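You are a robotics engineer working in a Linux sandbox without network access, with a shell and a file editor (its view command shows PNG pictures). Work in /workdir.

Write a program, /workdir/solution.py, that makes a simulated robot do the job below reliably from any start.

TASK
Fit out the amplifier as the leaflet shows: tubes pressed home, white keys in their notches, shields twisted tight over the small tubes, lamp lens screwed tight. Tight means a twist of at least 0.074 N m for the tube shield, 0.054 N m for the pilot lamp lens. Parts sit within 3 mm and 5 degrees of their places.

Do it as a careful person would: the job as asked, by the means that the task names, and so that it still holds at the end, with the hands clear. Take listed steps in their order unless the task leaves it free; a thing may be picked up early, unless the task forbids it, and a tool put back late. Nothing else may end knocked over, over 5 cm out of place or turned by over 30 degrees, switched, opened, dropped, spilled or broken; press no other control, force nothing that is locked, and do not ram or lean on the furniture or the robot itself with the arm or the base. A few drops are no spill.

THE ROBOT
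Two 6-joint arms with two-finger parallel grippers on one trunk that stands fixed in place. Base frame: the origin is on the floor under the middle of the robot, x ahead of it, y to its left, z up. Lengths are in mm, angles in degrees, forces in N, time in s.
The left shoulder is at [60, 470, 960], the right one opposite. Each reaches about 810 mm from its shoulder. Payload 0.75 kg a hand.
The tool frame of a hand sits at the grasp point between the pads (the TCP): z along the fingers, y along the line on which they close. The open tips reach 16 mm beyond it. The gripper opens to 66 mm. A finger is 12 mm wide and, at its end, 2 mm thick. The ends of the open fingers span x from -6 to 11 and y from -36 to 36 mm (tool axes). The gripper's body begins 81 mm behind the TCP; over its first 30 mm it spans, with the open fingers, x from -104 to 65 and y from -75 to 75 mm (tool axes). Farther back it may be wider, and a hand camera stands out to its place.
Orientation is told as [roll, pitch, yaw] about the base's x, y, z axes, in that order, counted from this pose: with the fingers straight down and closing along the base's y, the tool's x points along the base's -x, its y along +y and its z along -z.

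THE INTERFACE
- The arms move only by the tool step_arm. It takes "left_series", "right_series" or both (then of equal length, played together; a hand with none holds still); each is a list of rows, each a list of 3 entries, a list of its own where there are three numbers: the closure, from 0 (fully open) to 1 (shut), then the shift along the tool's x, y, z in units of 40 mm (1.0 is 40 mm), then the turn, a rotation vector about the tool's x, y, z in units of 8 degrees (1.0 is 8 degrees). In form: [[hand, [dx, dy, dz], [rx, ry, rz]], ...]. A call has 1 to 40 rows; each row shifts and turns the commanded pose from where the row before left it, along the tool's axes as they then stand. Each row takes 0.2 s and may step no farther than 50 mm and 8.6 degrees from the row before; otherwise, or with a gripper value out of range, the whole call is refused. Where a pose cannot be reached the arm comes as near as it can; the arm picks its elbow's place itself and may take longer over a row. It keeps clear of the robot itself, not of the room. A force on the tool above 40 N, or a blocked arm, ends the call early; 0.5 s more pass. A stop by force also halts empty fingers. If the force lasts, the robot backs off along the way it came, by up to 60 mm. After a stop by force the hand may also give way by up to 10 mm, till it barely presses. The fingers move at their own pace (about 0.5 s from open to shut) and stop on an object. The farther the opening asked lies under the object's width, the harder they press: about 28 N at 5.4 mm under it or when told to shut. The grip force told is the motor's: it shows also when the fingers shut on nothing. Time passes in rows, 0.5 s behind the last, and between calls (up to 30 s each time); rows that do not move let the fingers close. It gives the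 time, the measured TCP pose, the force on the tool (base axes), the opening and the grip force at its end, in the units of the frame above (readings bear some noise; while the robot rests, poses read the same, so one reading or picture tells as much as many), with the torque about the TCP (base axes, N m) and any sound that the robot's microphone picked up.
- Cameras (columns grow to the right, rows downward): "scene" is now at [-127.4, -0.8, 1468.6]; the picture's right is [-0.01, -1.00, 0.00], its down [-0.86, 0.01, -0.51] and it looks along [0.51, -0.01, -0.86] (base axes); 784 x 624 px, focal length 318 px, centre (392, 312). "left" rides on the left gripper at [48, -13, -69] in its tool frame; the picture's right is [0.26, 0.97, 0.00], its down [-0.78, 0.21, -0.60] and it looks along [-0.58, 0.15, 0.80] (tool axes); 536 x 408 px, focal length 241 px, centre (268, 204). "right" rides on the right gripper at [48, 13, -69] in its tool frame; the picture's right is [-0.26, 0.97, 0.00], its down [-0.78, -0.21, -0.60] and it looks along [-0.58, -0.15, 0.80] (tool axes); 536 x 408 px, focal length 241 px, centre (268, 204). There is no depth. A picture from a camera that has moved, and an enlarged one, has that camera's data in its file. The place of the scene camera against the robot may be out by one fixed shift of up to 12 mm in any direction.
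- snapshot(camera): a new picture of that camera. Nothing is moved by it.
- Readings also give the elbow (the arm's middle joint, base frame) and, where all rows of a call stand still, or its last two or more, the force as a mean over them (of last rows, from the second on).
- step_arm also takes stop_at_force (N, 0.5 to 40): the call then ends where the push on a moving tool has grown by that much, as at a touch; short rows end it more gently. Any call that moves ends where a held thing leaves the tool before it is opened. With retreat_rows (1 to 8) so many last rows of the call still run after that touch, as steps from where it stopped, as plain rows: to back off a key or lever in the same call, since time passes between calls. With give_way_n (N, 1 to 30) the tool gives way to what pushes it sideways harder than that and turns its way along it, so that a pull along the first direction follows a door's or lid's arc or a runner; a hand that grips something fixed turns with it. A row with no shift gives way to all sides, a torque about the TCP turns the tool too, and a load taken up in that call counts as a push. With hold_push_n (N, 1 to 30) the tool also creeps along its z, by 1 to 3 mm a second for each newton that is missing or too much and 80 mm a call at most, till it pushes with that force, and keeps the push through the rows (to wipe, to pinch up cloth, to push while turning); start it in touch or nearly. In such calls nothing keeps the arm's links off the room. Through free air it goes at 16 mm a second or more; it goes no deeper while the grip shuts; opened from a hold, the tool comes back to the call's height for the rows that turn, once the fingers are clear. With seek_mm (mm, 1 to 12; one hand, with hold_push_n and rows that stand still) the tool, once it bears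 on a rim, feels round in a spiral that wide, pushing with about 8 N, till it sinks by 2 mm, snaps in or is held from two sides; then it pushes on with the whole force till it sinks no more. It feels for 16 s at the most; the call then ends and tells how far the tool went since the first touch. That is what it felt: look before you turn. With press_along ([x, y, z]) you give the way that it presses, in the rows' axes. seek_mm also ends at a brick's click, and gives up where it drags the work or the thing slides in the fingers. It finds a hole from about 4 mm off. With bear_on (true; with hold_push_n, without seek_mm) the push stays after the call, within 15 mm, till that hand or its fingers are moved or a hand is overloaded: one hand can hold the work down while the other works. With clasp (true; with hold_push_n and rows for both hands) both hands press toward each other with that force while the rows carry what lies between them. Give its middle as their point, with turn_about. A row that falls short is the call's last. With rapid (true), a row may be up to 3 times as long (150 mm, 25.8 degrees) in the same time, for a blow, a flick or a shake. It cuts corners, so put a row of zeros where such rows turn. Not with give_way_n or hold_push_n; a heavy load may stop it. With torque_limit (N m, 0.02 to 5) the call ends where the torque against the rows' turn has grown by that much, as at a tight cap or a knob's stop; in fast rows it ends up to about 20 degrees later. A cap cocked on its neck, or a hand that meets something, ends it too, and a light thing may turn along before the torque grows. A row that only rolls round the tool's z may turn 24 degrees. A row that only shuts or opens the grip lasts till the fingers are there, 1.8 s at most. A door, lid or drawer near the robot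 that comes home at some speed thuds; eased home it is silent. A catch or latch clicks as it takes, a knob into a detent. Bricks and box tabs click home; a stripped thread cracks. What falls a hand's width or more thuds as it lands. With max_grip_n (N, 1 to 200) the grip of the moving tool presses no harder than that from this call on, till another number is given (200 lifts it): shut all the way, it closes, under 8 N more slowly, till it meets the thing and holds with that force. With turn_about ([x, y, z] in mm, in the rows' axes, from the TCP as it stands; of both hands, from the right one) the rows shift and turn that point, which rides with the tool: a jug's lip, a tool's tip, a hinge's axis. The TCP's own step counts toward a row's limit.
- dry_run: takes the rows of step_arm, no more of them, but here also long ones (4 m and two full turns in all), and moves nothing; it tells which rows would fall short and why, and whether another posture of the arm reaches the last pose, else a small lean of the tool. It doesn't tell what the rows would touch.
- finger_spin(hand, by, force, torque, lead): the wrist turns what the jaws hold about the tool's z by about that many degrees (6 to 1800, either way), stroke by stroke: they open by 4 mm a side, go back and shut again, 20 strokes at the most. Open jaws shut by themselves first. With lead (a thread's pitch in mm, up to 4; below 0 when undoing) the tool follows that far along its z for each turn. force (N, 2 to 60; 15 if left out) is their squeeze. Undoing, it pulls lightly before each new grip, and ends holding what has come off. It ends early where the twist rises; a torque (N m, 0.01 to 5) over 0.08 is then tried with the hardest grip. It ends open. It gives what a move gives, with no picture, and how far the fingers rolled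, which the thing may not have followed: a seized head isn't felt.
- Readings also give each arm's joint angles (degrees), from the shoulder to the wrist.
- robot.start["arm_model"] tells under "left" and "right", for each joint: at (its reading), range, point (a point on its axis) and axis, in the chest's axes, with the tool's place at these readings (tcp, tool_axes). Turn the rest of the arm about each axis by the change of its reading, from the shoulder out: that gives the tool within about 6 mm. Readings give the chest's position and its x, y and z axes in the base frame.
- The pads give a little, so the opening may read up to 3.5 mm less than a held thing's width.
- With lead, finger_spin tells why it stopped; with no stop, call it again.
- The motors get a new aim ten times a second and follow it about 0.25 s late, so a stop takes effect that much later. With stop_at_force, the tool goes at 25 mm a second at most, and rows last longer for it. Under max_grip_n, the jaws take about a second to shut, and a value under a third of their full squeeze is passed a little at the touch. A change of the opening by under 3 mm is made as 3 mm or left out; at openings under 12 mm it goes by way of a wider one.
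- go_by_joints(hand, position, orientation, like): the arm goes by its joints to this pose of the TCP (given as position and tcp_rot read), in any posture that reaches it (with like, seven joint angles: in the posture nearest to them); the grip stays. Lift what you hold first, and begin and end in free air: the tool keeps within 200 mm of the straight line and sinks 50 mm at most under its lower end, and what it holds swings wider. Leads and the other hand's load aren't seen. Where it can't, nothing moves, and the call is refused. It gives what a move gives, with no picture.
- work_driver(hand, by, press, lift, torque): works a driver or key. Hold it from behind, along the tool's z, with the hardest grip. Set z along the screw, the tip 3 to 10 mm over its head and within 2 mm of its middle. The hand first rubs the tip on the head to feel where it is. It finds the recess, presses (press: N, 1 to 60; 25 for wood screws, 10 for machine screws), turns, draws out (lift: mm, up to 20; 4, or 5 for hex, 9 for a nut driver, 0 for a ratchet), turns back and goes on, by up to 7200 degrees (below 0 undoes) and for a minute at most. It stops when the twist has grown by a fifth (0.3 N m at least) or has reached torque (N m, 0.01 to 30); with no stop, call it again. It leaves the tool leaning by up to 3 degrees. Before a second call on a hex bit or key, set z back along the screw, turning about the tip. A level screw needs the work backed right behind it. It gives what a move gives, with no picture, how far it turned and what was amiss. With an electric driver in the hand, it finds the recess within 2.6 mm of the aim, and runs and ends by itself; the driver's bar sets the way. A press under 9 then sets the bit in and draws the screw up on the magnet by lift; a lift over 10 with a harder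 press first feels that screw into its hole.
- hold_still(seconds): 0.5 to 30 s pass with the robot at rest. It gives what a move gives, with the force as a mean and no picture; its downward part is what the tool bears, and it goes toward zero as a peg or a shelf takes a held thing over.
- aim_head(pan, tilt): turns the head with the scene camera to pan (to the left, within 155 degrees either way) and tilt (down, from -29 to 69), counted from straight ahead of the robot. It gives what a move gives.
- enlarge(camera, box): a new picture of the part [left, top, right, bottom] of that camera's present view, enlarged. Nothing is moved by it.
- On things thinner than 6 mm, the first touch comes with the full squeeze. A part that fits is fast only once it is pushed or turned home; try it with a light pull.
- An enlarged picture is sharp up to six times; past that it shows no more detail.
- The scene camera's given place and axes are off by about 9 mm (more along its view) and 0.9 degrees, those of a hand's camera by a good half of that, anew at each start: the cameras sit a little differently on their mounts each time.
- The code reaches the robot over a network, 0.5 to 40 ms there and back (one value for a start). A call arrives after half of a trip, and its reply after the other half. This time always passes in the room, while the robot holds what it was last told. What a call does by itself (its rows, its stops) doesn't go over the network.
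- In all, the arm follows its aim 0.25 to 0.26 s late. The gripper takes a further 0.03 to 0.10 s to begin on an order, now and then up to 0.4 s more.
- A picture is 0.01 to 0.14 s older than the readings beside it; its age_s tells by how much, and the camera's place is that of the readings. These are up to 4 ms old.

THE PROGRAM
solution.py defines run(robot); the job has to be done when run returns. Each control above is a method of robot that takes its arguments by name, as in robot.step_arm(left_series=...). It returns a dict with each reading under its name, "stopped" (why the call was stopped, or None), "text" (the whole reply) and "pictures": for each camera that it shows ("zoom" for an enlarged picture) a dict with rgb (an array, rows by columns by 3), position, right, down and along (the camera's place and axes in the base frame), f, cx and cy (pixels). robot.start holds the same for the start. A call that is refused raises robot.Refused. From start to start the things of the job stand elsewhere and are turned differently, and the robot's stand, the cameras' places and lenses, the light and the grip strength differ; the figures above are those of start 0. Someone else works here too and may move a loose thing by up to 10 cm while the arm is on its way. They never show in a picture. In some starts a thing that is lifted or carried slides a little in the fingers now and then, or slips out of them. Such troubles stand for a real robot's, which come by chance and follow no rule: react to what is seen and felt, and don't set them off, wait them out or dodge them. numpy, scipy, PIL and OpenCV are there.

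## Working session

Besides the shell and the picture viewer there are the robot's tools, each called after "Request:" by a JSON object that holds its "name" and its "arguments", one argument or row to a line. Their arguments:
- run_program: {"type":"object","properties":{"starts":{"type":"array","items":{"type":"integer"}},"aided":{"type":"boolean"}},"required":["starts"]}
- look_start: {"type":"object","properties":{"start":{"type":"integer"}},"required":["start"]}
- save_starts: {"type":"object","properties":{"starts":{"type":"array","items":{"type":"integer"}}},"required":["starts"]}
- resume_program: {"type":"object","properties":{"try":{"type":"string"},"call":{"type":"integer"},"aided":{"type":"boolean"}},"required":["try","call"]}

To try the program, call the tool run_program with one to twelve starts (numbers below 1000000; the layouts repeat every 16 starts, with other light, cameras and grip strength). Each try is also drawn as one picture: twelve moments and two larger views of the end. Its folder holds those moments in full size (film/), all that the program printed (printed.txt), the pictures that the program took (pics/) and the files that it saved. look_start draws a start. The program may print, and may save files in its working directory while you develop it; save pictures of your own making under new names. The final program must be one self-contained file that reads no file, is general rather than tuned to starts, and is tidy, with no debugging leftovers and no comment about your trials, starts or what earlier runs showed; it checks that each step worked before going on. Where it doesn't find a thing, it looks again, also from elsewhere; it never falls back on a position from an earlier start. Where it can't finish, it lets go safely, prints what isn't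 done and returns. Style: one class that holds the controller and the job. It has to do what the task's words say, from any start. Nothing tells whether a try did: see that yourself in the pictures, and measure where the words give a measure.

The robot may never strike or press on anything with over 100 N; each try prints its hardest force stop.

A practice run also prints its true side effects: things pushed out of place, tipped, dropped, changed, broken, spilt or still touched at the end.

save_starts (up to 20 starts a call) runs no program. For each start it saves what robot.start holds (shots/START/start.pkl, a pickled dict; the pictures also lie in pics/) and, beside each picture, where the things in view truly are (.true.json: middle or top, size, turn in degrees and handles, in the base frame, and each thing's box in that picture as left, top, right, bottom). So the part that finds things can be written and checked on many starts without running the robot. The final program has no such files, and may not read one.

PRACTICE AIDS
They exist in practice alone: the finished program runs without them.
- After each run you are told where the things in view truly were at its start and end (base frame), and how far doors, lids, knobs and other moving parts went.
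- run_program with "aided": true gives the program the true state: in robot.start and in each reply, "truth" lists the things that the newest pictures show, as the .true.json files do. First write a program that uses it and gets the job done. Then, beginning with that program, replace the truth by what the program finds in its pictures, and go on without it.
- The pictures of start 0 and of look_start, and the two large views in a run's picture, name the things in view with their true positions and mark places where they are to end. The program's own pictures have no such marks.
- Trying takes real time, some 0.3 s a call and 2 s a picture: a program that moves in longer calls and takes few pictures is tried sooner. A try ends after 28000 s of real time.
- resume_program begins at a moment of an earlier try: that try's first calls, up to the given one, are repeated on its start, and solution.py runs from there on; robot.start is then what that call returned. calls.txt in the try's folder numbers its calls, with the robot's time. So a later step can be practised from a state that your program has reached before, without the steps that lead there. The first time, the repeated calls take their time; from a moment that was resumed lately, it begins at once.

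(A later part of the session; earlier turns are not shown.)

```bash
cd /workdir && ls && wc -l geo.py parts.py plan.py job.py hooks.py && cat job.py
```

```text
__pycache__
ba.py
ba2.py
bench.py
build.py
collect.py
ctl.py
data.py
dev.py
ds.py
ed.py
exp.py
final.py
gba.py
geo.py
gt.py
hooks.py
job.py
kin.py
lg.sh
m.py
mont.py
mot.py
old
parts.py
pics
plan.py
plt.py
py
rect.py
runs
selfcal.py
shots
show2.py
showlog.py
solution.py
start0
stub.py
sv.py
t1.py
t1b.py
t2.py
t3.py
t4.py
t5.py
t6.py
t7.py
thold.py
thold2.py
tin.py
tkey2.py
tkey3.py
tkey4.py
tl.py
tmap.py
tmp
tplan.py
tsv.py
tsv2.py
vis.py
   387 geo.py
   348 parts.py
   296 plan.py
   818 job.py
   145 hooks.py
  1994 total
from plan import *

# ---------------------------------------------------------------- the job

TUBES = [POWER, RECTIFIER, SMALL]
STEPS = ([(POWER, "left power tube", (*OCTAL[0], 11.8)), (POWER, "right power tube", (*OCTAL[1], 11.8)),
          (RECTIFIER, "rectifier tube", (*OCTAL[2], 11.8))]
         + [(SMALL, f"small tube {i + 1}", (*at, 9.2)) for i, at in enumerate(PREAMP)]
         + [(SHIELD, f"tube shield {i + 1}", (*at, 2.1)) for i, at in enumerate(PREAMP)]
         + [(LENS, "pilot lamp lens", (*PILOT, 3.75))])
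TWIST = 0.11  # N m: safely above what the shields and the lens need
STILL = [0, 0, 0]


class Trouble(Exception):
    """A move did not work as planned."""


class Job:
    """Fits the tubes, the shields and the lamp lens to the amplifier."""

    def __init__(self, robot):
        self.robot, self.now = robot, dict(robot.start)
        self.arms = [self.new_arm(side) for side in SIDES]
        self.steps = [Bag(kind=kind, name=name, place=place, part=None, fast=False) for kind, name, place in STEPS]
        for arm in self.arms:
            self.reckon_aim(arm)
        self.amplifier, self.scene_error, self.variety, self.holder_slid = None, None, 0, np.zeros(6)
        self.slabs, self.loose, self.hints, self.lost = [], [], [], []

    @staticmethod
    def new_arm(side):
        s = SIDES[side]
        camera = camera_pose([48, -13 * s, -69], [0.26 * s, 0.97, 0], [-0.78, 0.21 * s, -0.6], [-0.58, 0.15 * s, 0.8])
        return Bag(side=side, mount=inv(FINGERS_IN_TOOL) @ camera, optics=None, error=np.zeros(18), doubt=np.diag(ERROR_SIZES),
                   drift=np.eye(4), leads=np.zeros((2, 6)), sights=[], closure=0.0, parked=False, part=None, grasp=None)

    # ------------------------------------------------------------ readings

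    def call(self, name, **arguments):
        """Calls the robot; a snap or a pop tells that the tube nearest to a hand has gone home or come loose."""
        reply = getattr(self.robot, name)(**arguments)
        self.now.update(reply)
        for sound in re.findall("snap|pop", str(reply.get("heard"))) if self.amplifier else ():
            hands = np.array([self.hand(arm)[:2, 3] for arm in self.arms])
            step = min((s for s in self.steps if s.kind in TUBES), key=lambda s: np.linalg.norm(hands - self.seat(s)[:2, 3], axis=1).min())
            step.fast = sound == "snap"
        return reply

    def tool(self, arm):
        read = Rotation.from_euler("xyz", self.now[arm.side + "_tcp_rot"], degrees=True).as_matrix()
        return pose(read @ TOOL_DOWN[:3, :3], self.now[arm.side + "_position"])

    def joints(self, arm):
        """The joint angles, made finer by the reading of the tool's pose."""
        q, weight = np.delete(self.now[arm.side + "_joint angles"], 2), np.repeat([1, 3], 3)
        J = jacobian(arm.side, q) * weight[:, None]
        return q + np.linalg.solve(J.T @ J + 9 * np.eye(6), J.T @ (gap(forward(arm.side, q), self.tool(arm)) * weight))

    def hand(self, arm):
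        return arm.drift @ true_pose(arm.side, self.joints(arm), arm.error)

    def width(self, arm):
        return self.now[arm.side + "_width"]

    def held(self, arm):
        return self.hand(arm) @ inv(arm.grasp)

    def seat(self, step):
        return self.amplifier.T @ shift(*step.place)

    def fitted(self):
        return [step.part for step in self.steps if step.part]

    def things(self, but=None):
        return [t for t in [self.amplifier, *self.slabs, *self.loose, *self.fitted()] if t is not None and t is not but]

    def bulk(self, arm):
        """Points on the hand and on what it holds."""
        load = [apply(inv(arm.grasp), piece) for piece in arm.part.kind.pieces] if arm.part else []
        return np.vstack([hand_points(self.width(arm)), *load])

    def solids(self, but=None):
        return [solid for t in self.things(but) for solid in placed(t.T, t.kind.solids)]

    # ------------------------------------------------------------ motion

    def reckon_aim(self, arm):
        """After a stop the robot commands the pose in which the arm stands, with the lead that bears its weight."""
        q = self.joints(arm)
        arm.aim = forward(arm.side, q + play(arm.side, q)[0] + [0, 0.5, 0, 0, 0, 0])

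    def swing(self, arm, goal):
        """Goes straight by the joints, in pieces that the robot accepts."""
        start = self.joints(arm)
        for q in np.linspace(start, goal, int(np.abs(goal - start).max() / 55) + 2)[1:]:
            q = q + play(arm.side, q)[0]
            T = forward(arm.side, q)
            angles = Rotation.from_matrix((T @ TOOL_DOWN)[:3, :3]).as_euler("xyz", degrees=True)
            reply = self.call("go_by_joints", hand=arm.side, position=T[:3, 3].tolist(), orientation=angles.tolist(),
                              like=np.insert(q, 2, 0).tolist())
            arm.aim, arm.drift, arm.parked = T, np.eye(4), False
            if reply["stopped"]:
                self.reckon_aim(arm)
            self.check_hold(arm)
            if reply["stopped"]:
                raise Trouble("the arm was stopped on its way")

    def go(self, arm, goal):
        """Takes the arm to the joint angles, clear of all that is known or may be there; where it finds no way, it rises first."""
        maps = terrain(self.things(arm.part), OVER_PARTS if self.missing(TUBES) else TABLE)
        for attempt in range(4):
            ways = plan_way(arm, maps, self.bulk(arm), self.joints(arm), goal)
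            with suppress(self.robot.Refused):
                if ways:
                    for corner in ways[attempt % len(ways)]:
                        self.swing(arm, corner)
                    self.call("hold_still", seconds=0.5)
                    return
            if self.hand(arm)[2, 3] < TABLE + 250:
                self.rise(arm, 35)
        raise Trouble("no free way for the arm")

    def park(self, arm):
        if not arm.parked:
            self.go(arm, inverse(arm.side, pointing([300, 720 * SIDES[arm.side], 1020], 0, 0)))
            arm.parked = True

    def travel(self, arm, goal):
        self.park(next(other for other in self.arms if other is not arm))
        self.go(arm, goal)

    def send(self, arm, aims, **options):
        """Steps the commanded pose through the joint angles; tells whether the robot stopped the move.

        The robot takes shifts in tenths of a millimetre, so what is left over goes into the next row."""
        rows = []
        for T in forward(arm.side, np.array(aims)):
            lengths = np.linalg.norm(gap(arm.aim, T).reshape(2, 3), axis=1)
            for rows_left in range(int(max(lengths / (48, 8.3))) + 1, 0, -1):
                step, spin = gap(arm.aim, T).reshape(2, 3) @ arm.aim[:3, :3] / rows_left
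                step, spin = step.round(1), spin.round(2)
                rows.append([arm.closure, (step / 40).tolist(), (spin / 8).tolist()])
                arm.aim = arm.aim @ pose(Rotation.from_rotvec(spin, degrees=True).as_matrix(), step)
        for first in range(0, len(rows), 40):
            stopped = self.call("step_arm", **{arm.side + "_series": rows[first:first + 40]}, **options)["stopped"]
            if stopped:
                self.reckon_aim(arm)
                break
        self.check_hold(arm)
        return stopped

    def follow(self, arm, poses, push=0, free=True, **options):
        """Leads the hand through the poses, allowing for weight and friction; with push (N) it ends pressing down.

        What a joint falls short by in free air is added to its lead for the next move in that direction."""
        q, aims = self.joints(arm), []
        for T in poses:
            target = true_joints(arm.side, inv(arm.drift) @ T, arm.error)
            sag, friction = play(arm.side, target)
            rest = target + sag - np.degrees(np.degrees(jacobian(arm.side, target)[2]) / 1000 * push / STIFFNESS)
            moving = np.clip(np.outer([1, -1], target - q) / 0.01, 0, 1)
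            aims.append(rest + np.sum(moving * (np.outer([1, -1], friction) + arm.leads), 0))
            q = target
        stopped = self.send(arm, aims + [aims[-1]] + [rest] * (not push), **options)
        if free and not (push or stopped):
            arm.leads = np.clip(arm.leads + (moving > 0.99) * (q - self.joints(arm)) * [0.2, 0.25, 0.15, 0, 0, 0], -0.6, 0.6)
        return stopped

    def glide(self, arm, goal, pace=20, **options):
        start = self.hand(arm)
        step = gap(start, goal)
        n = int(max(np.linalg.norm(step[:3]), 4 * np.linalg.norm(step[3:])) / pace) + 1
        return self.follow(arm, moved(start, np.outer(np.arange(1, n + 1) / n, step)), **options)

    def settle(self, arm, goal, within=0.8, point=None):
        """Glides to the pose until the readings put the point (in the hand's frame) that near, seen from above."""
        point = np.zeros(3) if point is None else point
        for _ in range(6):
            miss = apply(self.hand(arm), point) - apply(goal, point)
            if np.linalg.norm(miss * [1, 1, 0.5]) < within:
                break
            self.glide(arm, goal)

    def rise(self, arm, height=HOVER):
        """Lifts the hand straight up, as far as that leaves the elbow bent."""
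        poses = raised(self.hand(arm), np.linspace(0, height, 6))
        self.follow(arm, poses[:max(np.sum(true_joints(arm.side, poses, arm.error)[:, 2] > JOINT_LOW[2]), 1)])

    def hover(self, arm, T):
        """Brings the hand to rest over the pose, high enough to be clear of the things around."""
        heights = [h for h in (HOVER, 100, 135, 170) if h == HOVER or np.isfinite(reach_costs(arm, T, h))]
        kept = room(terrain(self.things(arm.part)), raised(T, np.array(heights) - 5), self.bulk(arm))
        self.travel(arm, true_joints(arm.side, raised(T, heights[np.argmax(kept)]), arm.error))

    def lower(self, arm, T):
        """Lowers the hand the last bit to the pose, minding what it meets."""
        for _ in range(4):
            stopped = self.glide(arm, T, 5, free=False, stop_at_force=22)
            if stopped or gap(T, self.hand(arm))[2] < 1.7:
                break
        if gap(T, self.hand(arm))[2] > 4:
            raise Trouble("the hand met something on its way down")

    def descend(self, arm, T):
        self.settle(arm, raised(T, 22), 1.0)
        self.lower(arm, T)

    def seek(self, arm):
        """Feels round with the held part, pressing straight down, until it sinks."""
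        self.call("step_arm", **{arm.side + "_series": [[arm.closure, STILL, STILL]] * 2}, hold_push_n=6, seek_mm=4,
                  press_along=(-UP @ self.tool(arm)[:3, :3]).tolist())
        self.reckon_aim(arm)
        self.check_hold(arm)

    def set_fingers(self, arm, width, force=200):
        arm.closure = float(np.clip(1 - width / 66, 0, 1))
        self.call("step_arm", **{arm.side + "_series": [[arm.closure, STILL, STILL]] * 2}, max_grip_n=force)

    def release(self, arm, slack):
        """Opens the fingers and leaves the part where the hand has it."""
        part, arm.part = arm.part, None
        part.T = self.held(arm)
        self.set_fingers(arm, opening(part.kind, slack, arm.grasp))

    def check_hold(self, arm):
        if arm.part and (self.width(arm) < opening(arm.part.kind, -6, arm.grasp) or "left the tool" in str(self.now["stopped"])):
            part, arm.part = arm.part, None
            part.T = self.held(arm)
            self.forget(part)
            raise Trouble(f"the {part.kind.name} slipped out of the fingers")

    # ------------------------------------------------------------ looking

    def picture(self, arm, at=None, zoom=1):
        """A picture from the hand's camera, enlarged round a point if one is given."""
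        if at is None:
            picture = self.call("snapshot", camera=arm.side)["pictures"][arm.side]
            arm.optics = picture["f"], np.array([picture["cx"], picture["cy"]]), np.array(np.shape(picture["rgb"])[1::-1])
            return picture
        f, centre, size = arm.optics
        half = size / zoom / 2
        uv = np.clip(pixels(Bag(eye=self.hand(arm) @ arm.mount, f=f, centre=centre), at), half, size - half)
        box = np.r_[np.maximum(uv - half, 0), np.minimum(uv + half, size)]
        return self.call("enlarge", camera=arm.side, box=box.tolist())["pictures"]["zoom"]

    def look(self, arm, at=None, zoom=1, but=None):
        """A view in which the fingers and all known things but one are marked as hiding what is behind them."""
        T = self.hand(arm)
        view = make_view(self.picture(arm, at, zoom), T @ arm.mount, placed(T, finger_solids(self.width(arm))) + self.solids(but))
        view.arm = arm
        return view

    def learn(self, arm, view, q):
        """Fits the amplifier in a view taken at the joint angles, and from that the arm's errors."""
        T = true_pose(arm.side, q, arm.error)
        J = np.array([gap(T, true_pose(arm.side, q, arm.error + 0.01 * e)) for e in arm.doubt.T]).T / 0.01
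        spread = np.linalg.cholesky(J @ J.T + np.diag([1, 1, 1, 0.3, 0.3, 0.3]) ** 2)
        view.eye = T @ arm.mount
        found = fit([view], AMPLIFIER, self.amplifier.T, spread, T[:3, 3])
        if found.match < 0.4 or found.count < 120:
            return None
        seen = self.amplifier.T @ inv(found.T) @ T
        arm.sights.append((q, seen))
        Q, S = map(np.array, zip(*arm.sights))
        solved = least_squares(lambda e: np.r_[(gap(true_pose(arm.side, Q, e), S) / np.repeat([0.4, 0.15], 3)).ravel(),
                                               e / ERROR_SIZES], arm.error)
        arm.error, arm.doubt = solved.x, np.linalg.cholesky(np.linalg.inv(solved.jac.T @ solved.jac))
        return seen

    def calibrate(self, arm):
        """Learns where the camera sits on the hand, and how the arm departs from its readings, from views of the amplifier."""
        target = apply(self.amplifier.T, [-20, 30 * SIDES[arm.side], 0])
        outward = unit((target - shoulder(arm.side)) * [1, 1, 0])
        shots = []
        self.set_fingers(arm, 66)
        for swivel, tilt, roll, height in ((0, 15, 0, 150), (-20, 30, 90, 150), (35, 45, 180, 140), (-35, 45, 180, 140), (-50, 55, 180, 170)):
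            places = target + height * UP - np.outer(np.arange(0, 300, 20), outward)
            q = true_joints(arm.side, pointing(places, heading(outward) + swivel * SIDES[arm.side], tilt, roll), arm.error)
            self.travel(arm, q[np.isfinite(strain(q)) & (q[:, 2] > 35)][0])
< truncated lines 348-555 >
...p)
        self.follow_part(arm, part, 3)
        self.glide(arm, raised(part.T @ grasp, above))
        self.follow_part(arm, part, 1.5)
        return part.T @ grasp

    def take(self, part, move):
        arm = move.arm
        self.set_fingers(arm, opening(part.kind, move.slack, move.grasp))
        self.descend(arm, self.approach(arm, part, move.grasp, 24))
        self.set_fingers(arm, 0)
        if not -6 < self.width(arm) - opening(part.kind, 0, move.grasp) < 4:
            self.forget(part)
            raise Trouble(f"the fingers missed the {part.kind.name}")
        grasp = inv(part.T) @ self.hand(arm)
        across = apply(inv(grasp), [0, 0, move.grasp[2, 3]])[1]
        arm.part, arm.grasp = part, grasp @ shift(0, across, 0)
        self.rise(arm)

    def free_spot(self, part):
        """A place on the table before the amplifier, in reach of both arms, where a part can be set down."""
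        spots = grid(min(self.amplifier.T[0, 3] - 190, 370) + np.array([0, -40]), (0, 60, -60))
        others = [middle(other.kind, other.T)[:2] for other in self.loose if other is not part]
        return max(spots, key=lambda spot: min([110, *(np.linalg.norm(spot - other) for other in others)]) + self.variety * rng.random())

    def set_down(self, arm, goal):
        part = arm.part
        self.hover(arm, goal @ arm.grasp)
        self.see_hold(arm, self.look(arm, but=part))
        T = goal @ arm.grasp
        self.glide(arm, raised(T, 8))
        self.lower(arm, raised(T, -1.5))
        self.release(arm, 14)
        self.forget(part)
        self.rise(arm)

    def put_aside(self, arm):
        self.set_down(arm, plan_rest(arm, terrain(self.things(arm.part)), self.free_spot(arm.part)))

    def drag(self, part, move):
        arm = move.arm
        self.set_fingers(arm, CRADLE * part.kind.radius)
        T = self.approach(arm, part, inv(part.T) @ move.start, 14)
        self.settle(arm, raised(T, 8), 1.0)
        self.follow(arm, raised(T, np.array([5, 2, 0, -1])), push=6)
        ways = np.linspace(0 * move.way, move.way, int(np.linalg.norm(move.way) / 4) + 2)[1:]
        self.follow(arm, shift(*ways.T) @ raised(T, -1), push=9)
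        part.T = shift(*move.way) @ part.T
        self.forget(part)
        self.rise(arm)

    def slide(self, move):
        """Slides the holder, with the shut fingertips in one of its holes."""
        arm, holder = move.arm, self.slabs[0]
        self.set_fingers(arm, 0)
        T = self.approach(arm, holder, inv(holder.T) @ move.start, 24)
        self.descend(arm, T)
        for part in [part for part in self.loose if distance(holder, outline(part)) < 25]:
            self.forget(part)
        self.glide(arm, shift(*move.way) @ T, 3, free=False)
        self.rise(arm)
        self.survey()
        self.holder_slid += gap(holder.T, self.slabs[0].T)

    def height(self, arm, step):
        return gap(self.seat(step), self.held(arm))[2]

    def press(self, arm, step):
        """Pushes the gripped tube harder and harder until it snaps home."""
        for push in (15, 22, 29):
            if not step.fast:
                self.follow(arm, [raised(self.hand(arm), -1)], push=push)
        self.glide(arm, self.hand(arm), free=False)

    def enter_tube(self, arm, step, T, attempt):
        """Lowers the pins into the socket; a key that lands beside its notch is turned to and fro."""
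        self.glide(arm, T, 3, free=False)
        self.follow(arm, [raised(self.hand(arm), -1)], push=8)
        if attempt and not step.fast and self.height(arm, step) > step.kind.entry - 3.5:
            self.seek(arm)
        seat, angles = self.seat(step), (0, 2, -2, 2, -2, -5, -8, -11, -6, -1, 2, 5, 8, 11)
        for first, last in zip(angles, angles[1:]) if step.kind.keyed else ():
            if not step.fast and 2.2 < self.height(arm, step) < 7.5:
                turns = seat @ turn(2, np.linspace(first, last, 4)[1:]) @ inv(seat)
                self.follow(arm, raised(turns @ T, self.height(arm, step) - 1), push=6)
        if step.fast or (self.height(arm, step) < 2.2 and angle_between(self.held(arm)[:3, 2], UP) < 3):
            self.press(arm, step)
            return step.fast or self.height(arm, step) < 3
        return False

    def enter_shield(self, arm, step, T, attempt):
        """Lowers the shield over its tube, and lets it fall the last bit."""
        self.glide(arm, raised(T, 11), 4, free=False, stop_at_force=20)
        return self.height(arm, step) < 17

    def enter_lens(self, arm, step, T, attempt):
        """Lowers the lens over the lamp; if it lands on top, it has to feel for the way."""
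        self.glide(arm, raised(T, 3), 2, free=False)
        self.follow(arm, [raised(self.hand(arm), -1)], push=2)
        if self.height(arm, step) > 5.5:
            self.seek(arm)
        self.see_hold(arm, self.look(arm, T[:3, 3], 1.2, arm.part))
        return self.height(arm, step) < 5.5 and np.hypot(*gap(self.seat(step), self.held(arm))[:2]) < 3.5

    def jog(self, arm, T):
        """Nudges a shield from side to side between loose fingers, so that it drops over its socket."""
        self.set_fingers(arm, opening(SHIELD, 3.5))
        for side in (0, 3, -3, 3.5, -3.5, 0):
            self.glide(arm, raised(T, 4) @ shift(0, side, 0), 3, free=False)

    def insert(self, arm, step, goal):
        """Puts the held part on the step's seat; the goal is its pose in the amplifier's frame."""
        part, entry = arm.part, step.kind.entry
        enter = {SHIELD: self.enter_shield, LENS: self.enter_lens}.get(step.kind, self.enter_tube)

        def over(height):
            return raised(self.amplifier.T @ goal @ arm.grasp, height)

        for attempt in range(3):
            self.hover(arm, over(max(entry - 40, 0)))
            self.align(arm, self.seat(step)[:3, 3])
            self.glide(arm, over(entry + 7))
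            self.align(arm, self.seat(step)[:3, 3])
            self.settle(arm, over(entry + 3), 0.7, inv(arm.grasp)[:3, 3])
            if enter(arm, step, over(0), attempt):
                break
            self.rise(arm, 40)
        else:
            raise Trouble(f"the {step.name} does not go onto its seat")
        self.loose.remove(part)
        step.part, arm.part, part.T = part, None, self.amplifier.T @ goal
        if step.kind is SHIELD:
            self.jog(arm, over(0))
        self.set_fingers(arm, opening(step.kind, 9))
        self.rise(arm)
        if step.kind.keyed:
            self.check_key(step)

    def take_back(self, step):
        self.loose.append(step.part)
        step.part, step.fast = None, False

    def advance(self, step):
        """Makes the best next move toward getting a part onto the step's seat."""
        self.search()
        options = []
        for part in self.loose:
            if part.kind is step.kind:
                maps = terrain(self.things(part), min(TABLE, lowest(part.kind, part.T) + 1))
                options.append((plan_transfer(self.arms, maps, part, self.seat(step), self.free_spot(part), self.variety), part, maps))
        if not options:
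            raise Trouble(f"no {step.kind.name} is in sight")
        move, part, maps = min(options, key=lambda option: option[0].cost)
        awkward = move.first if np.isfinite(move.cost) else np.inf
        if not upright(part.T) and awkward > 10:
            slide = plan_slide(self.arms, self.things(part), part, self.holder_slid, self.variety)
            drag = plan_drag(self.arms, maps, part, self.variety)
            if min(slide.cost, drag.cost) < awkward:
                return self.slide(slide) if slide.cost < drag.cost else self.drag(part, drag)
        if not np.isfinite(move.cost):
            self.forget(part)
            raise Trouble(f"there is no way to grasp the {step.kind.name}")
        self.take(part, move)
        if move.final:
            self.insert(move.arm, step, inv(self.amplifier.T) @ move.goal)
        else:
            self.set_down(move.arm, move.goal)

    def best_stroke(self, step):
        """The arm, and its poses, for a clockwise stroke round the step's part."""
        move = plan_twist(self.arms, terrain(self.things(step.part)), step.part, self.variety)
        if not np.isfinite(move.cost):
            raise Trouble(f"there is no way to grasp the {step.name}")
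        return move.arm, raised(move.stroke, 1.5 * (step.kind is LENS))

    def surround(self, arm, kind, T):
        """Brings the open fingers round a part on its seat."""
        self.set_fingers(arm, opening(kind, 10))
        self.hover(arm, T)
        self.glide(arm, raised(T, 24))
        self.descend(arm, T)

    def grip(self, arm, step):
        self.set_fingers(arm, 0, 28)
        if abs(self.width(arm) - opening(step.kind, -1)) > 4:
            raise Trouble(f"the fingers missed the {step.name}")

    def tighten(self, step, arm, stroke):
        """Twists stroke by stroke until the torque limit has ended several in a row, each with a fresh grip."""
        part, stops = step.part, 0
        for _ in range(int((step.kind.thread + 180) / (5 * len(stroke) - 10)) + 5):
            self.grip(arm, step)
            start = self.hand(arm)
            stopped = self.follow(arm, stroke[1:], free=False, torque_limit=TWIST)
            part.turned -= gap(start, self.hand(arm))[5]
            stops = stops + 1 if "torque" in str(stopped) else 0
            self.set_fingers(arm, opening(step.kind, 10))
            if stops >= (2 if part.turned > 0.95 * step.kind.thread else 4):
                step.fast = True
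                return
            if stopped:
                self.rise(arm)
                self.surround(arm, step.kind, stroke[0])
            else:
                self.follow(arm, stroke[::-1], free=False)
                self.settle(arm, stroke[0], 1.8)
        raise Trouble(f"the {step.name} does not get tight")

    def fasten(self, step):
        """Makes the part on the step's seat fast: a tube is pressed home, a shield or the lens twisted tight."""
        height = self.height_on_seat(step)
        if height > (12 if step.kind is SHIELD else 5.5):
            step.part.T = raised(step.part.T, height)
            self.take_back(step)
            raise Trouble(f"the {step.name} does not sit on its seat")
        arm, stroke = self.best_stroke(step)
        self.surround(arm, step.kind, stroke[0])
        if step.kind in TUBES:
            self.set_fingers(arm, 0)
            self.press(arm, step)
        elif height > 4 and step.kind is SHIELD:
            self.jog(arm, stroke[0])
        else:
            self.tighten(step, arm, stroke)
        self.set_fingers(arm, opening(step.kind, 10))
        self.rise(arm)

    def uncover(self, step):
        """Takes a shield off again, as the tube under it has come loose."""
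        part, (arm, stroke) = step.part, self.best_stroke(step)
        self.surround(arm, SHIELD, stroke[-1])
        while part.turned > 0:
            self.grip(arm, step)
            self.follow(arm, stroke[::-1], free=False)
            part.turned, step.fast = max(part.turned - 0.8 * angle_between(*stroke[[0, -1], :3, 1]), 0), False
            self.set_fingers(arm, opening(SHIELD, 10))
            self.follow(arm, stroke, free=False)
        self.grip(arm, step)
        self.take_back(step)
        arm.part, arm.grasp = part, inv(part.T) @ self.hand(arm)
        self.rise(arm)
        self.put_aside(arm)
        self.search()

    # ------------------------------------------------------------ the whole job

    def recover(self):
        """Frees the hands: a held part is set down on the table."""
        for arm in self.arms:
            if not arm.parked:
                if not arm.part:
                    self.set_fingers(arm, self.width(arm) + 8)
                if self.hand(arm)[2, 3] < TABLE + 170:
                    self.rise(arm)
            if arm.part:
                self.put_aside(arm)

    def attempt(self, move, *arguments):
        """Makes a move, which needs free hands; after any trouble it frees them again. Tells whether the move worked."""
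        for planned in (not any(arm.part for arm in self.arms), False, False, False):
            try:
                move(*arguments) if planned else self.recover()
                return planned
            except Exception as trouble:
                self.report(trouble)
                self.variety += 1
        return False

    @staticmethod
    def report(trouble):
        print("Trouble:", trouble)

    def prepare(self):
        self.survey()
        for arm in self.arms:
            if len(arm.sights) < 4:
                self.calibrate(arm)

    def partner(self, step):
        """The other step at the same socket: a small tube's shield, or a shield's tube."""
        return next((other for other in self.steps if other is not step and other.place[:2] == step.place[:2]), None)

    def due(self, step):
        """Whether the step is still to do and can be done: it needs a part, and a shield waits for its tube."""
        no_part = step.kind in self.lost and not step.part and all(part.kind is not step.kind for part in self.loose)
        waiting = step.kind is SHIELD and not self.partner(step).fast
        return not (step.part and step.fast or no_part or waiting) and step.moves < 14 and step.setbacks < 6

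    def work(self, step):
        """Makes one move toward the end of the step."""
        self.variety = 3 * step.setbacks + max(step.moves - 4, 0)
        step.moves += 1
        if step.kind is SMALL and self.partner(step).part:
            worked = self.attempt(self.uncover, self.partner(step))
        else:
            worked = self.attempt(self.fasten if step.part else self.advance, step)
        if not worked:
            step.setbacks += 1
            self.attempt(self.survey)

    def review(self, step):
        """Looks again at a shield or the lens. A tube needs no second look: it does not come loose without a pop."""
        if self.height_on_seat(step) > 2.5:
            step.fast = False

    def go_round(self):
        """Always works at the first step that is due, until none is left; then looks the work over."""
        self.lost = []
        for step in self.steps:
            step.moves = step.setbacks = 0
        while step := next(filter(self.due, self.steps), None):
            self.work(step)
        for step in self.steps:
            if step.part and step.kind not in TUBES:
                self.attempt(self.review, step)

    def undone(self):
        return [step.name for step in self.steps if not (step.part and step.fast)]

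    def run(self):
        if any(self.attempt(self.prepare) for _ in range(3)):
            for _ in range(3):
                if self.undone():
                    self.go_round()
        for arm in 2 * self.arms:
            self.attempt(self.park, arm)
        print("Not done: " + ", ".join(self.undone()) if self.undone() else "The amplifier is fitted out.")


def run(robot):
    Job(robot).run()
```

```bash
cd /workdir && sed -n 318,535p job.py
```

```text
        size, u, v = (whole["f"] * np.array([0.75, 0.6])).astype(int), int(whole["cx"]), int(whole["cy"])
        corners = [(u - i * size[0], v - size[1] // 2) for i in (1, 0)]
        picture = mosaic([self.call("enlarge", camera="scene", box=np.r_[c, c + size].tolist())["pictures"]["zoom"] for c in corners])
        view = make_view(picture, camera_pose(**picture) if first else self.scene_error @ camera_pose(**picture))
        T = find_amplifier(view, first)
        if T is None:
            raise Trouble("the amplifier is not in sight")
        if first:
            self.amplifier, self.scene_error = Bag(kind=AMPLIFIER, T=T), view.eye @ inv(camera_pose(**picture))
        elif np.linalg.norm(gap(self.amplifier.T, T) * [1, 1, 1, 2, 2, 2]) > 4:
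            self.move_amplifier(T)
        view.blocked = placed(self.amplifier.T, AMPLIFIER.solids)
        self.slabs = [Bag(kind=kind, T=find_slab(view, kind).T) for kind in (HOLDER, BOARD)]
        view.blocked = self.solids()
        return view

    def close_view(self, target, earlier=(), but=None, zoom=2, distance=110, side=None):
        """A view of the target from a new side, if either hand can get one."""
        maps, eyes = terrain(self.things(), OVER_PARTS), [view.eye[:3, 3] for view in earlier]
        best = min((plan_view(arm, maps, target, self.solids(but), self.joints(arm), eyes, distance, side) for arm in self.arms),
                   key=lambda plan: plan.cost)
        if not np.isfinite(best.cost):
            return None
        self.set_fingers(best.arm, 66)
        self.travel(best.arm, best.joints)
        return self.look(best.arm, target, zoom, but)

    def floor(self, place):
        on_deck = (np.abs(apply(inv(self.amplifier.T), place)[:2]) < (80, 160)).all()
        return TABLE + DECK * on_deck

    def inspect(self, place):
        """Looks closely at a place, from more sides while in doubt, and notes the part there; tells whether there is one."""
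        views, part, side = [], None, None
        for _ in range(5):
            view = self.close_view(place, views, side=side)
            if view is None:
                break
            view.blocked += [shadow(view, known) for known in self.loose]
            views.append(view)
            if len(views) > 1:
                part = identify(views, place, self.slabs, self.floor(place), self.missing())
                if part is None or part.merit < 25:
                    break
                centred = np.linalg.norm(middle(part.kind, part.T) - place) < 35
                place, keyless = middle(part.kind, part.T), not (part.kind.keyed and upright(part.T))
                part.T, part.key_seen = (part.T, False) if keyless else find_key(views, part.T)
                side = None if keyless or part.key_seen else heading(-part.T[:3, 0])
                if centred and part.merit > 48 and part.lead > 20 and (keyless or part.key_seen):
                    break
        if part is None or part.merit < 32:
            return False
        part.turned = 0
        self.loose.append(part)
        return True

    def missing(self, kinds=PARTS):
        have = [part.kind for part in self.loose + self.fitted()] + self.lost
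        wanted = [step.kind for step in self.steps]
        return [kind for kind in kinds for _ in range(wanted.count(kind) - have.count(kind))]

    def forget(self, part):
        """Gives up the part's known pose; the search for it begins there."""
        self.loose.remove(part)
        place = middle(part.kind, part.T)
        self.hints.append(np.r_[place[:2], min(place[2], self.floor(place) + 45)])

    def comb(self, view, area, floor, keep, blanks):
        """Inspects what looks like missing parts in the view, the likeliest first; notes the places without any."""
        guesses = [g for kind in dict.fromkeys(self.missing()) for g in guess_parts(view, kind, area, self.slabs, floor, keep)]
        for _ in range(keep):
            view.blocked += [shadow(view, known) for known in self.loose]
            guesses = [g for g in guesses if g.kind in self.missing() and merit(view, g.kind.rough, g.T) > 30
                       and all(np.linalg.norm(middle(g.kind, g.T) - blank) > 30 for blank in blanks)]
            if not guesses:
                break
            best = max(guesses, key=lambda g: merit(view, g.kind.rough, g.T))
            if not self.inspect(middle(best.kind, best.T)):
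                blanks.append(middle(best.kind, best.T))

    def search(self):
        """Finds the missing parts where they last were, else from the head, else from the hands; gives up the rest."""
        hints, blanks = self.hints[::-1], []
        self.hints = []
        for place in 2 * hints:
            if self.missing() and not any(place is blank for blank in blanks) and not self.inspect(place):
                blanks.append(place)
        table = grid(np.arange(240, self.amplifier.T[0, 3] + 110, 3), np.arange(-660, 660, 3))
        deck = apply(self.amplifier.T, grid(np.arange(-78, 80, 3), np.arange(-159, 160, 3), [0]))[:, :2]
        if self.missing():
            self.comb(self.survey(), table, TABLE, 24, blanks)
        targets = [*grid((320, 470, 620), range(-540, 541, 180), [TABLE]), *apply(self.amplifier.T, grid([-20], (-80, 80), [0])),
                   *(slab.T[:3, 3] + offset for slab in self.slabs for offset in grid((-70, 70), (-80, 80), [0]))]
        while self.missing() and targets:
            home = hints[0] if hints else self.slabs[not self.missing(TUBES)].T[:3, 3]
            target = targets.pop(np.argmin(np.linalg.norm(targets - home, axis=1)))
            floor = self.floor(target)
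            view = self.close_view(np.r_[target[:2], floor], zoom=1, distance=130)
            if view is not None:
                self.comb(view, deck if floor > TABLE else table[np.abs(table - target[:2]).max(1) < 125], floor, 6, blanks)
        self.lost += self.missing()

    def follow_part(self, arm, part, spread):
        """Checks from the hand that the part is still there, and corrects its place."""
        centre = middle(part.kind, part.T)
        view = self.look(arm, centre, 1.5, part)
        found = fit([view], part.kind, part.T, steps(part.T, (spread, spread, 0.5), 0.7), centre, (0, 1, 2, 3))
        if found.count > 60:
            if found.match < 0.2:
                if part in self.loose:
                    self.forget(part)
                raise Trouble(f"the {part.kind.name} is no longer where it was")
            part.T = found.T

    def see_hold(self, arm, view):
        """Measures how the part sits in the fingers: about as before, unless it has clearly slid."""
        H, part, T = self.hand(arm), arm.part, self.held(arm)
        fits = []
        for size in (0.45, 4, 4):
            spread = np.zeros((6, 5))
            spread[:3, :3], spread[3:, 3], spread[3:, 4] = H[:3, :3] * [size, 0.4, size], H[:3, 1] * size, np.cross(H[:3, 1], T[:3, 2])
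            fits.append(fit([view], part.kind, T, spread, H[:3, 3]).T)
        merits = [merit(view, part.kind, P) for P in fits]
        T = fits[np.argmax([max(merits[0] + 10, 1.3 * merits[0]), *merits[1:]])]
        if part.key_seen and faces_key(view, T, 52):
            keyed = fit_key([view], T)
            T = keyed if merit(view, KEY, keyed) > 4 else T
        arm.grasp = inv(T) @ H

    def align(self, arm, target):
        """Measures the part in the hand, and the hand over the amplifier, in one picture."""
        view = self.look(arm, target, 1.2, arm.part)
        self.see_hold(arm, view)
        view.blocked = placed(self.hand(arm), finger_solids(self.width(arm))) + placed(self.held(arm), arm.part.kind.solids)
        view.blocked += [solid for part in self.fitted() for solid in placed(part.T, part.kind.solids)]
        self.take_bearings(arm, view)

    def view_on_seat(self, step, side=None):
        """A close view of the step's part, set right by the amplifier."""
        part = step.part
        view = self.close_view(middle(part.kind, part.T), but=part, zoom=1.3, side=side)
        if view is None:
            raise Trouble(f"the {step.name} is out of the cameras' reach")
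        fingers = placed(self.hand(view.arm), finger_solids(66))
        view.blocked = fingers + self.solids(self.amplifier)
        self.take_bearings(view.arm, view)
        view.blocked = fingers + [s for other in self.fitted() if other is not part and other.kind.top > 50 for s in placed(other.T, other.kind.solids)]
        return view

    def check_key(self, step):
        """A seated tube does not turn, so one that sits askew in its notch has to be fitted again."""
        T = fit_key([self.view_on_seat(step, heading(-step.part.T[:3, 0]))], step.part.T)
        if abs(gap(step.part.T, T)[5]) > 3.8:
            step.part.T = T
            self.take_back(step)

    def height_on_seat(self, step):
        """Looks how far the step's part stands above its seat; gives it up if it is not there."""
        part, view = step.part, self.view_on_seat(step)
        found = max((fit([view], part.kind, raised(part.T, z), steps(part.T, (0.5, 0.5, 2), 1)) for z in (0, 4, 8)), key=lambda f: f.score)
        if found.match < 0.2:
            self.take_back(step)
            self.forget(part)
            raise Trouble(f"the {step.name} is not on its seat")
        return gap(part.T, found.T)[2]

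    # ------------------------------------------------------------ handling

    def approach(self, arm, part, grasp, above):
        """Brings the hand over a loose part, watching it on the way; tells the hand's pose for that grasp."""
        self.hover(arm, part.T @ grasp)
        self.follow_part(arm, part, 3)
        self.glide(arm, raised(part.T @ grasp, above))
        self.follow_part(arm, part, 1.5)
        return part.T @ grasp

    def take(self, part, move):
        arm = move.arm
        self.set_fingers(arm, opening(part.kind, move.slack, move.grasp))
        self.descend(arm, self.approach(arm, part, move.grasp, 24))
        self.set_fingers(arm, 0)
        if not -6 < self.width(arm) - opening(part.kind, 0, move.grasp) < 4:
            self.forget(part)
            raise Trouble(f"the fingers missed the {part.kind.name}")
        grasp = inv(part.T) @ self.hand(arm)
        across = apply(inv(grasp), [0, 0, move.grasp[2, 3]])[1]
        arm.part, arm.grasp = part, grasp @ shift(0, across, 0)
        self.rise(arm)

    def free_spot(self, part):
        """A place on the table before the amplifier, in reach of both arms, where a part can be set down."""
        spots = grid(min(self.amplifier.T[0, 3] - 190, 370) + np.array([0, -40]), (0, 60, -60))
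        others = [middle(other.kind, other.T)[:2] for other in self.loose if other is not part]
        return max(spots, key=lambda spot: min([110, *(np.linalg.norm(spot - other) for other in others)]) + self.variety * rng.random())

    def set_down(self, arm, goal):
        part = arm.part
        self.hover(arm, goal @ arm.grasp)
        self.see_hold(arm, self.look(arm, but=part))
        T = goal @ arm.grasp
        self.glide(arm, raised(T, 8))
        self.lower(arm, raised(T, -1.5))
        self.release(arm, 14)
        self.forget(part)
        self.rise(arm)

    def put_aside(self, arm):
        self.set_down(arm, plan_rest(arm, terrain(self.things(arm.part)), self.free_spot(arm.part)))

    def drag(self, part, move):
        arm = move.arm
        self.set_fingers(arm, CRADLE * part.kind.radius)
        T = self.approach(arm, part, inv(part.T) @ move.start, 14)
        self.settle(arm, raised(T, 8), 1.0)
        self.follow(arm, raised(T, np.array([5, 2, 0, -1])), push=6)
        ways = np.linspace(0 * move.way, move.way, int(np.linalg.norm(move.way) / 4) + 2)[1:]
        self.follow(arm, shift(*ways.T) @ raised(T, -1), push=9)
        part.T = shift(*move.way) @ part.T
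```

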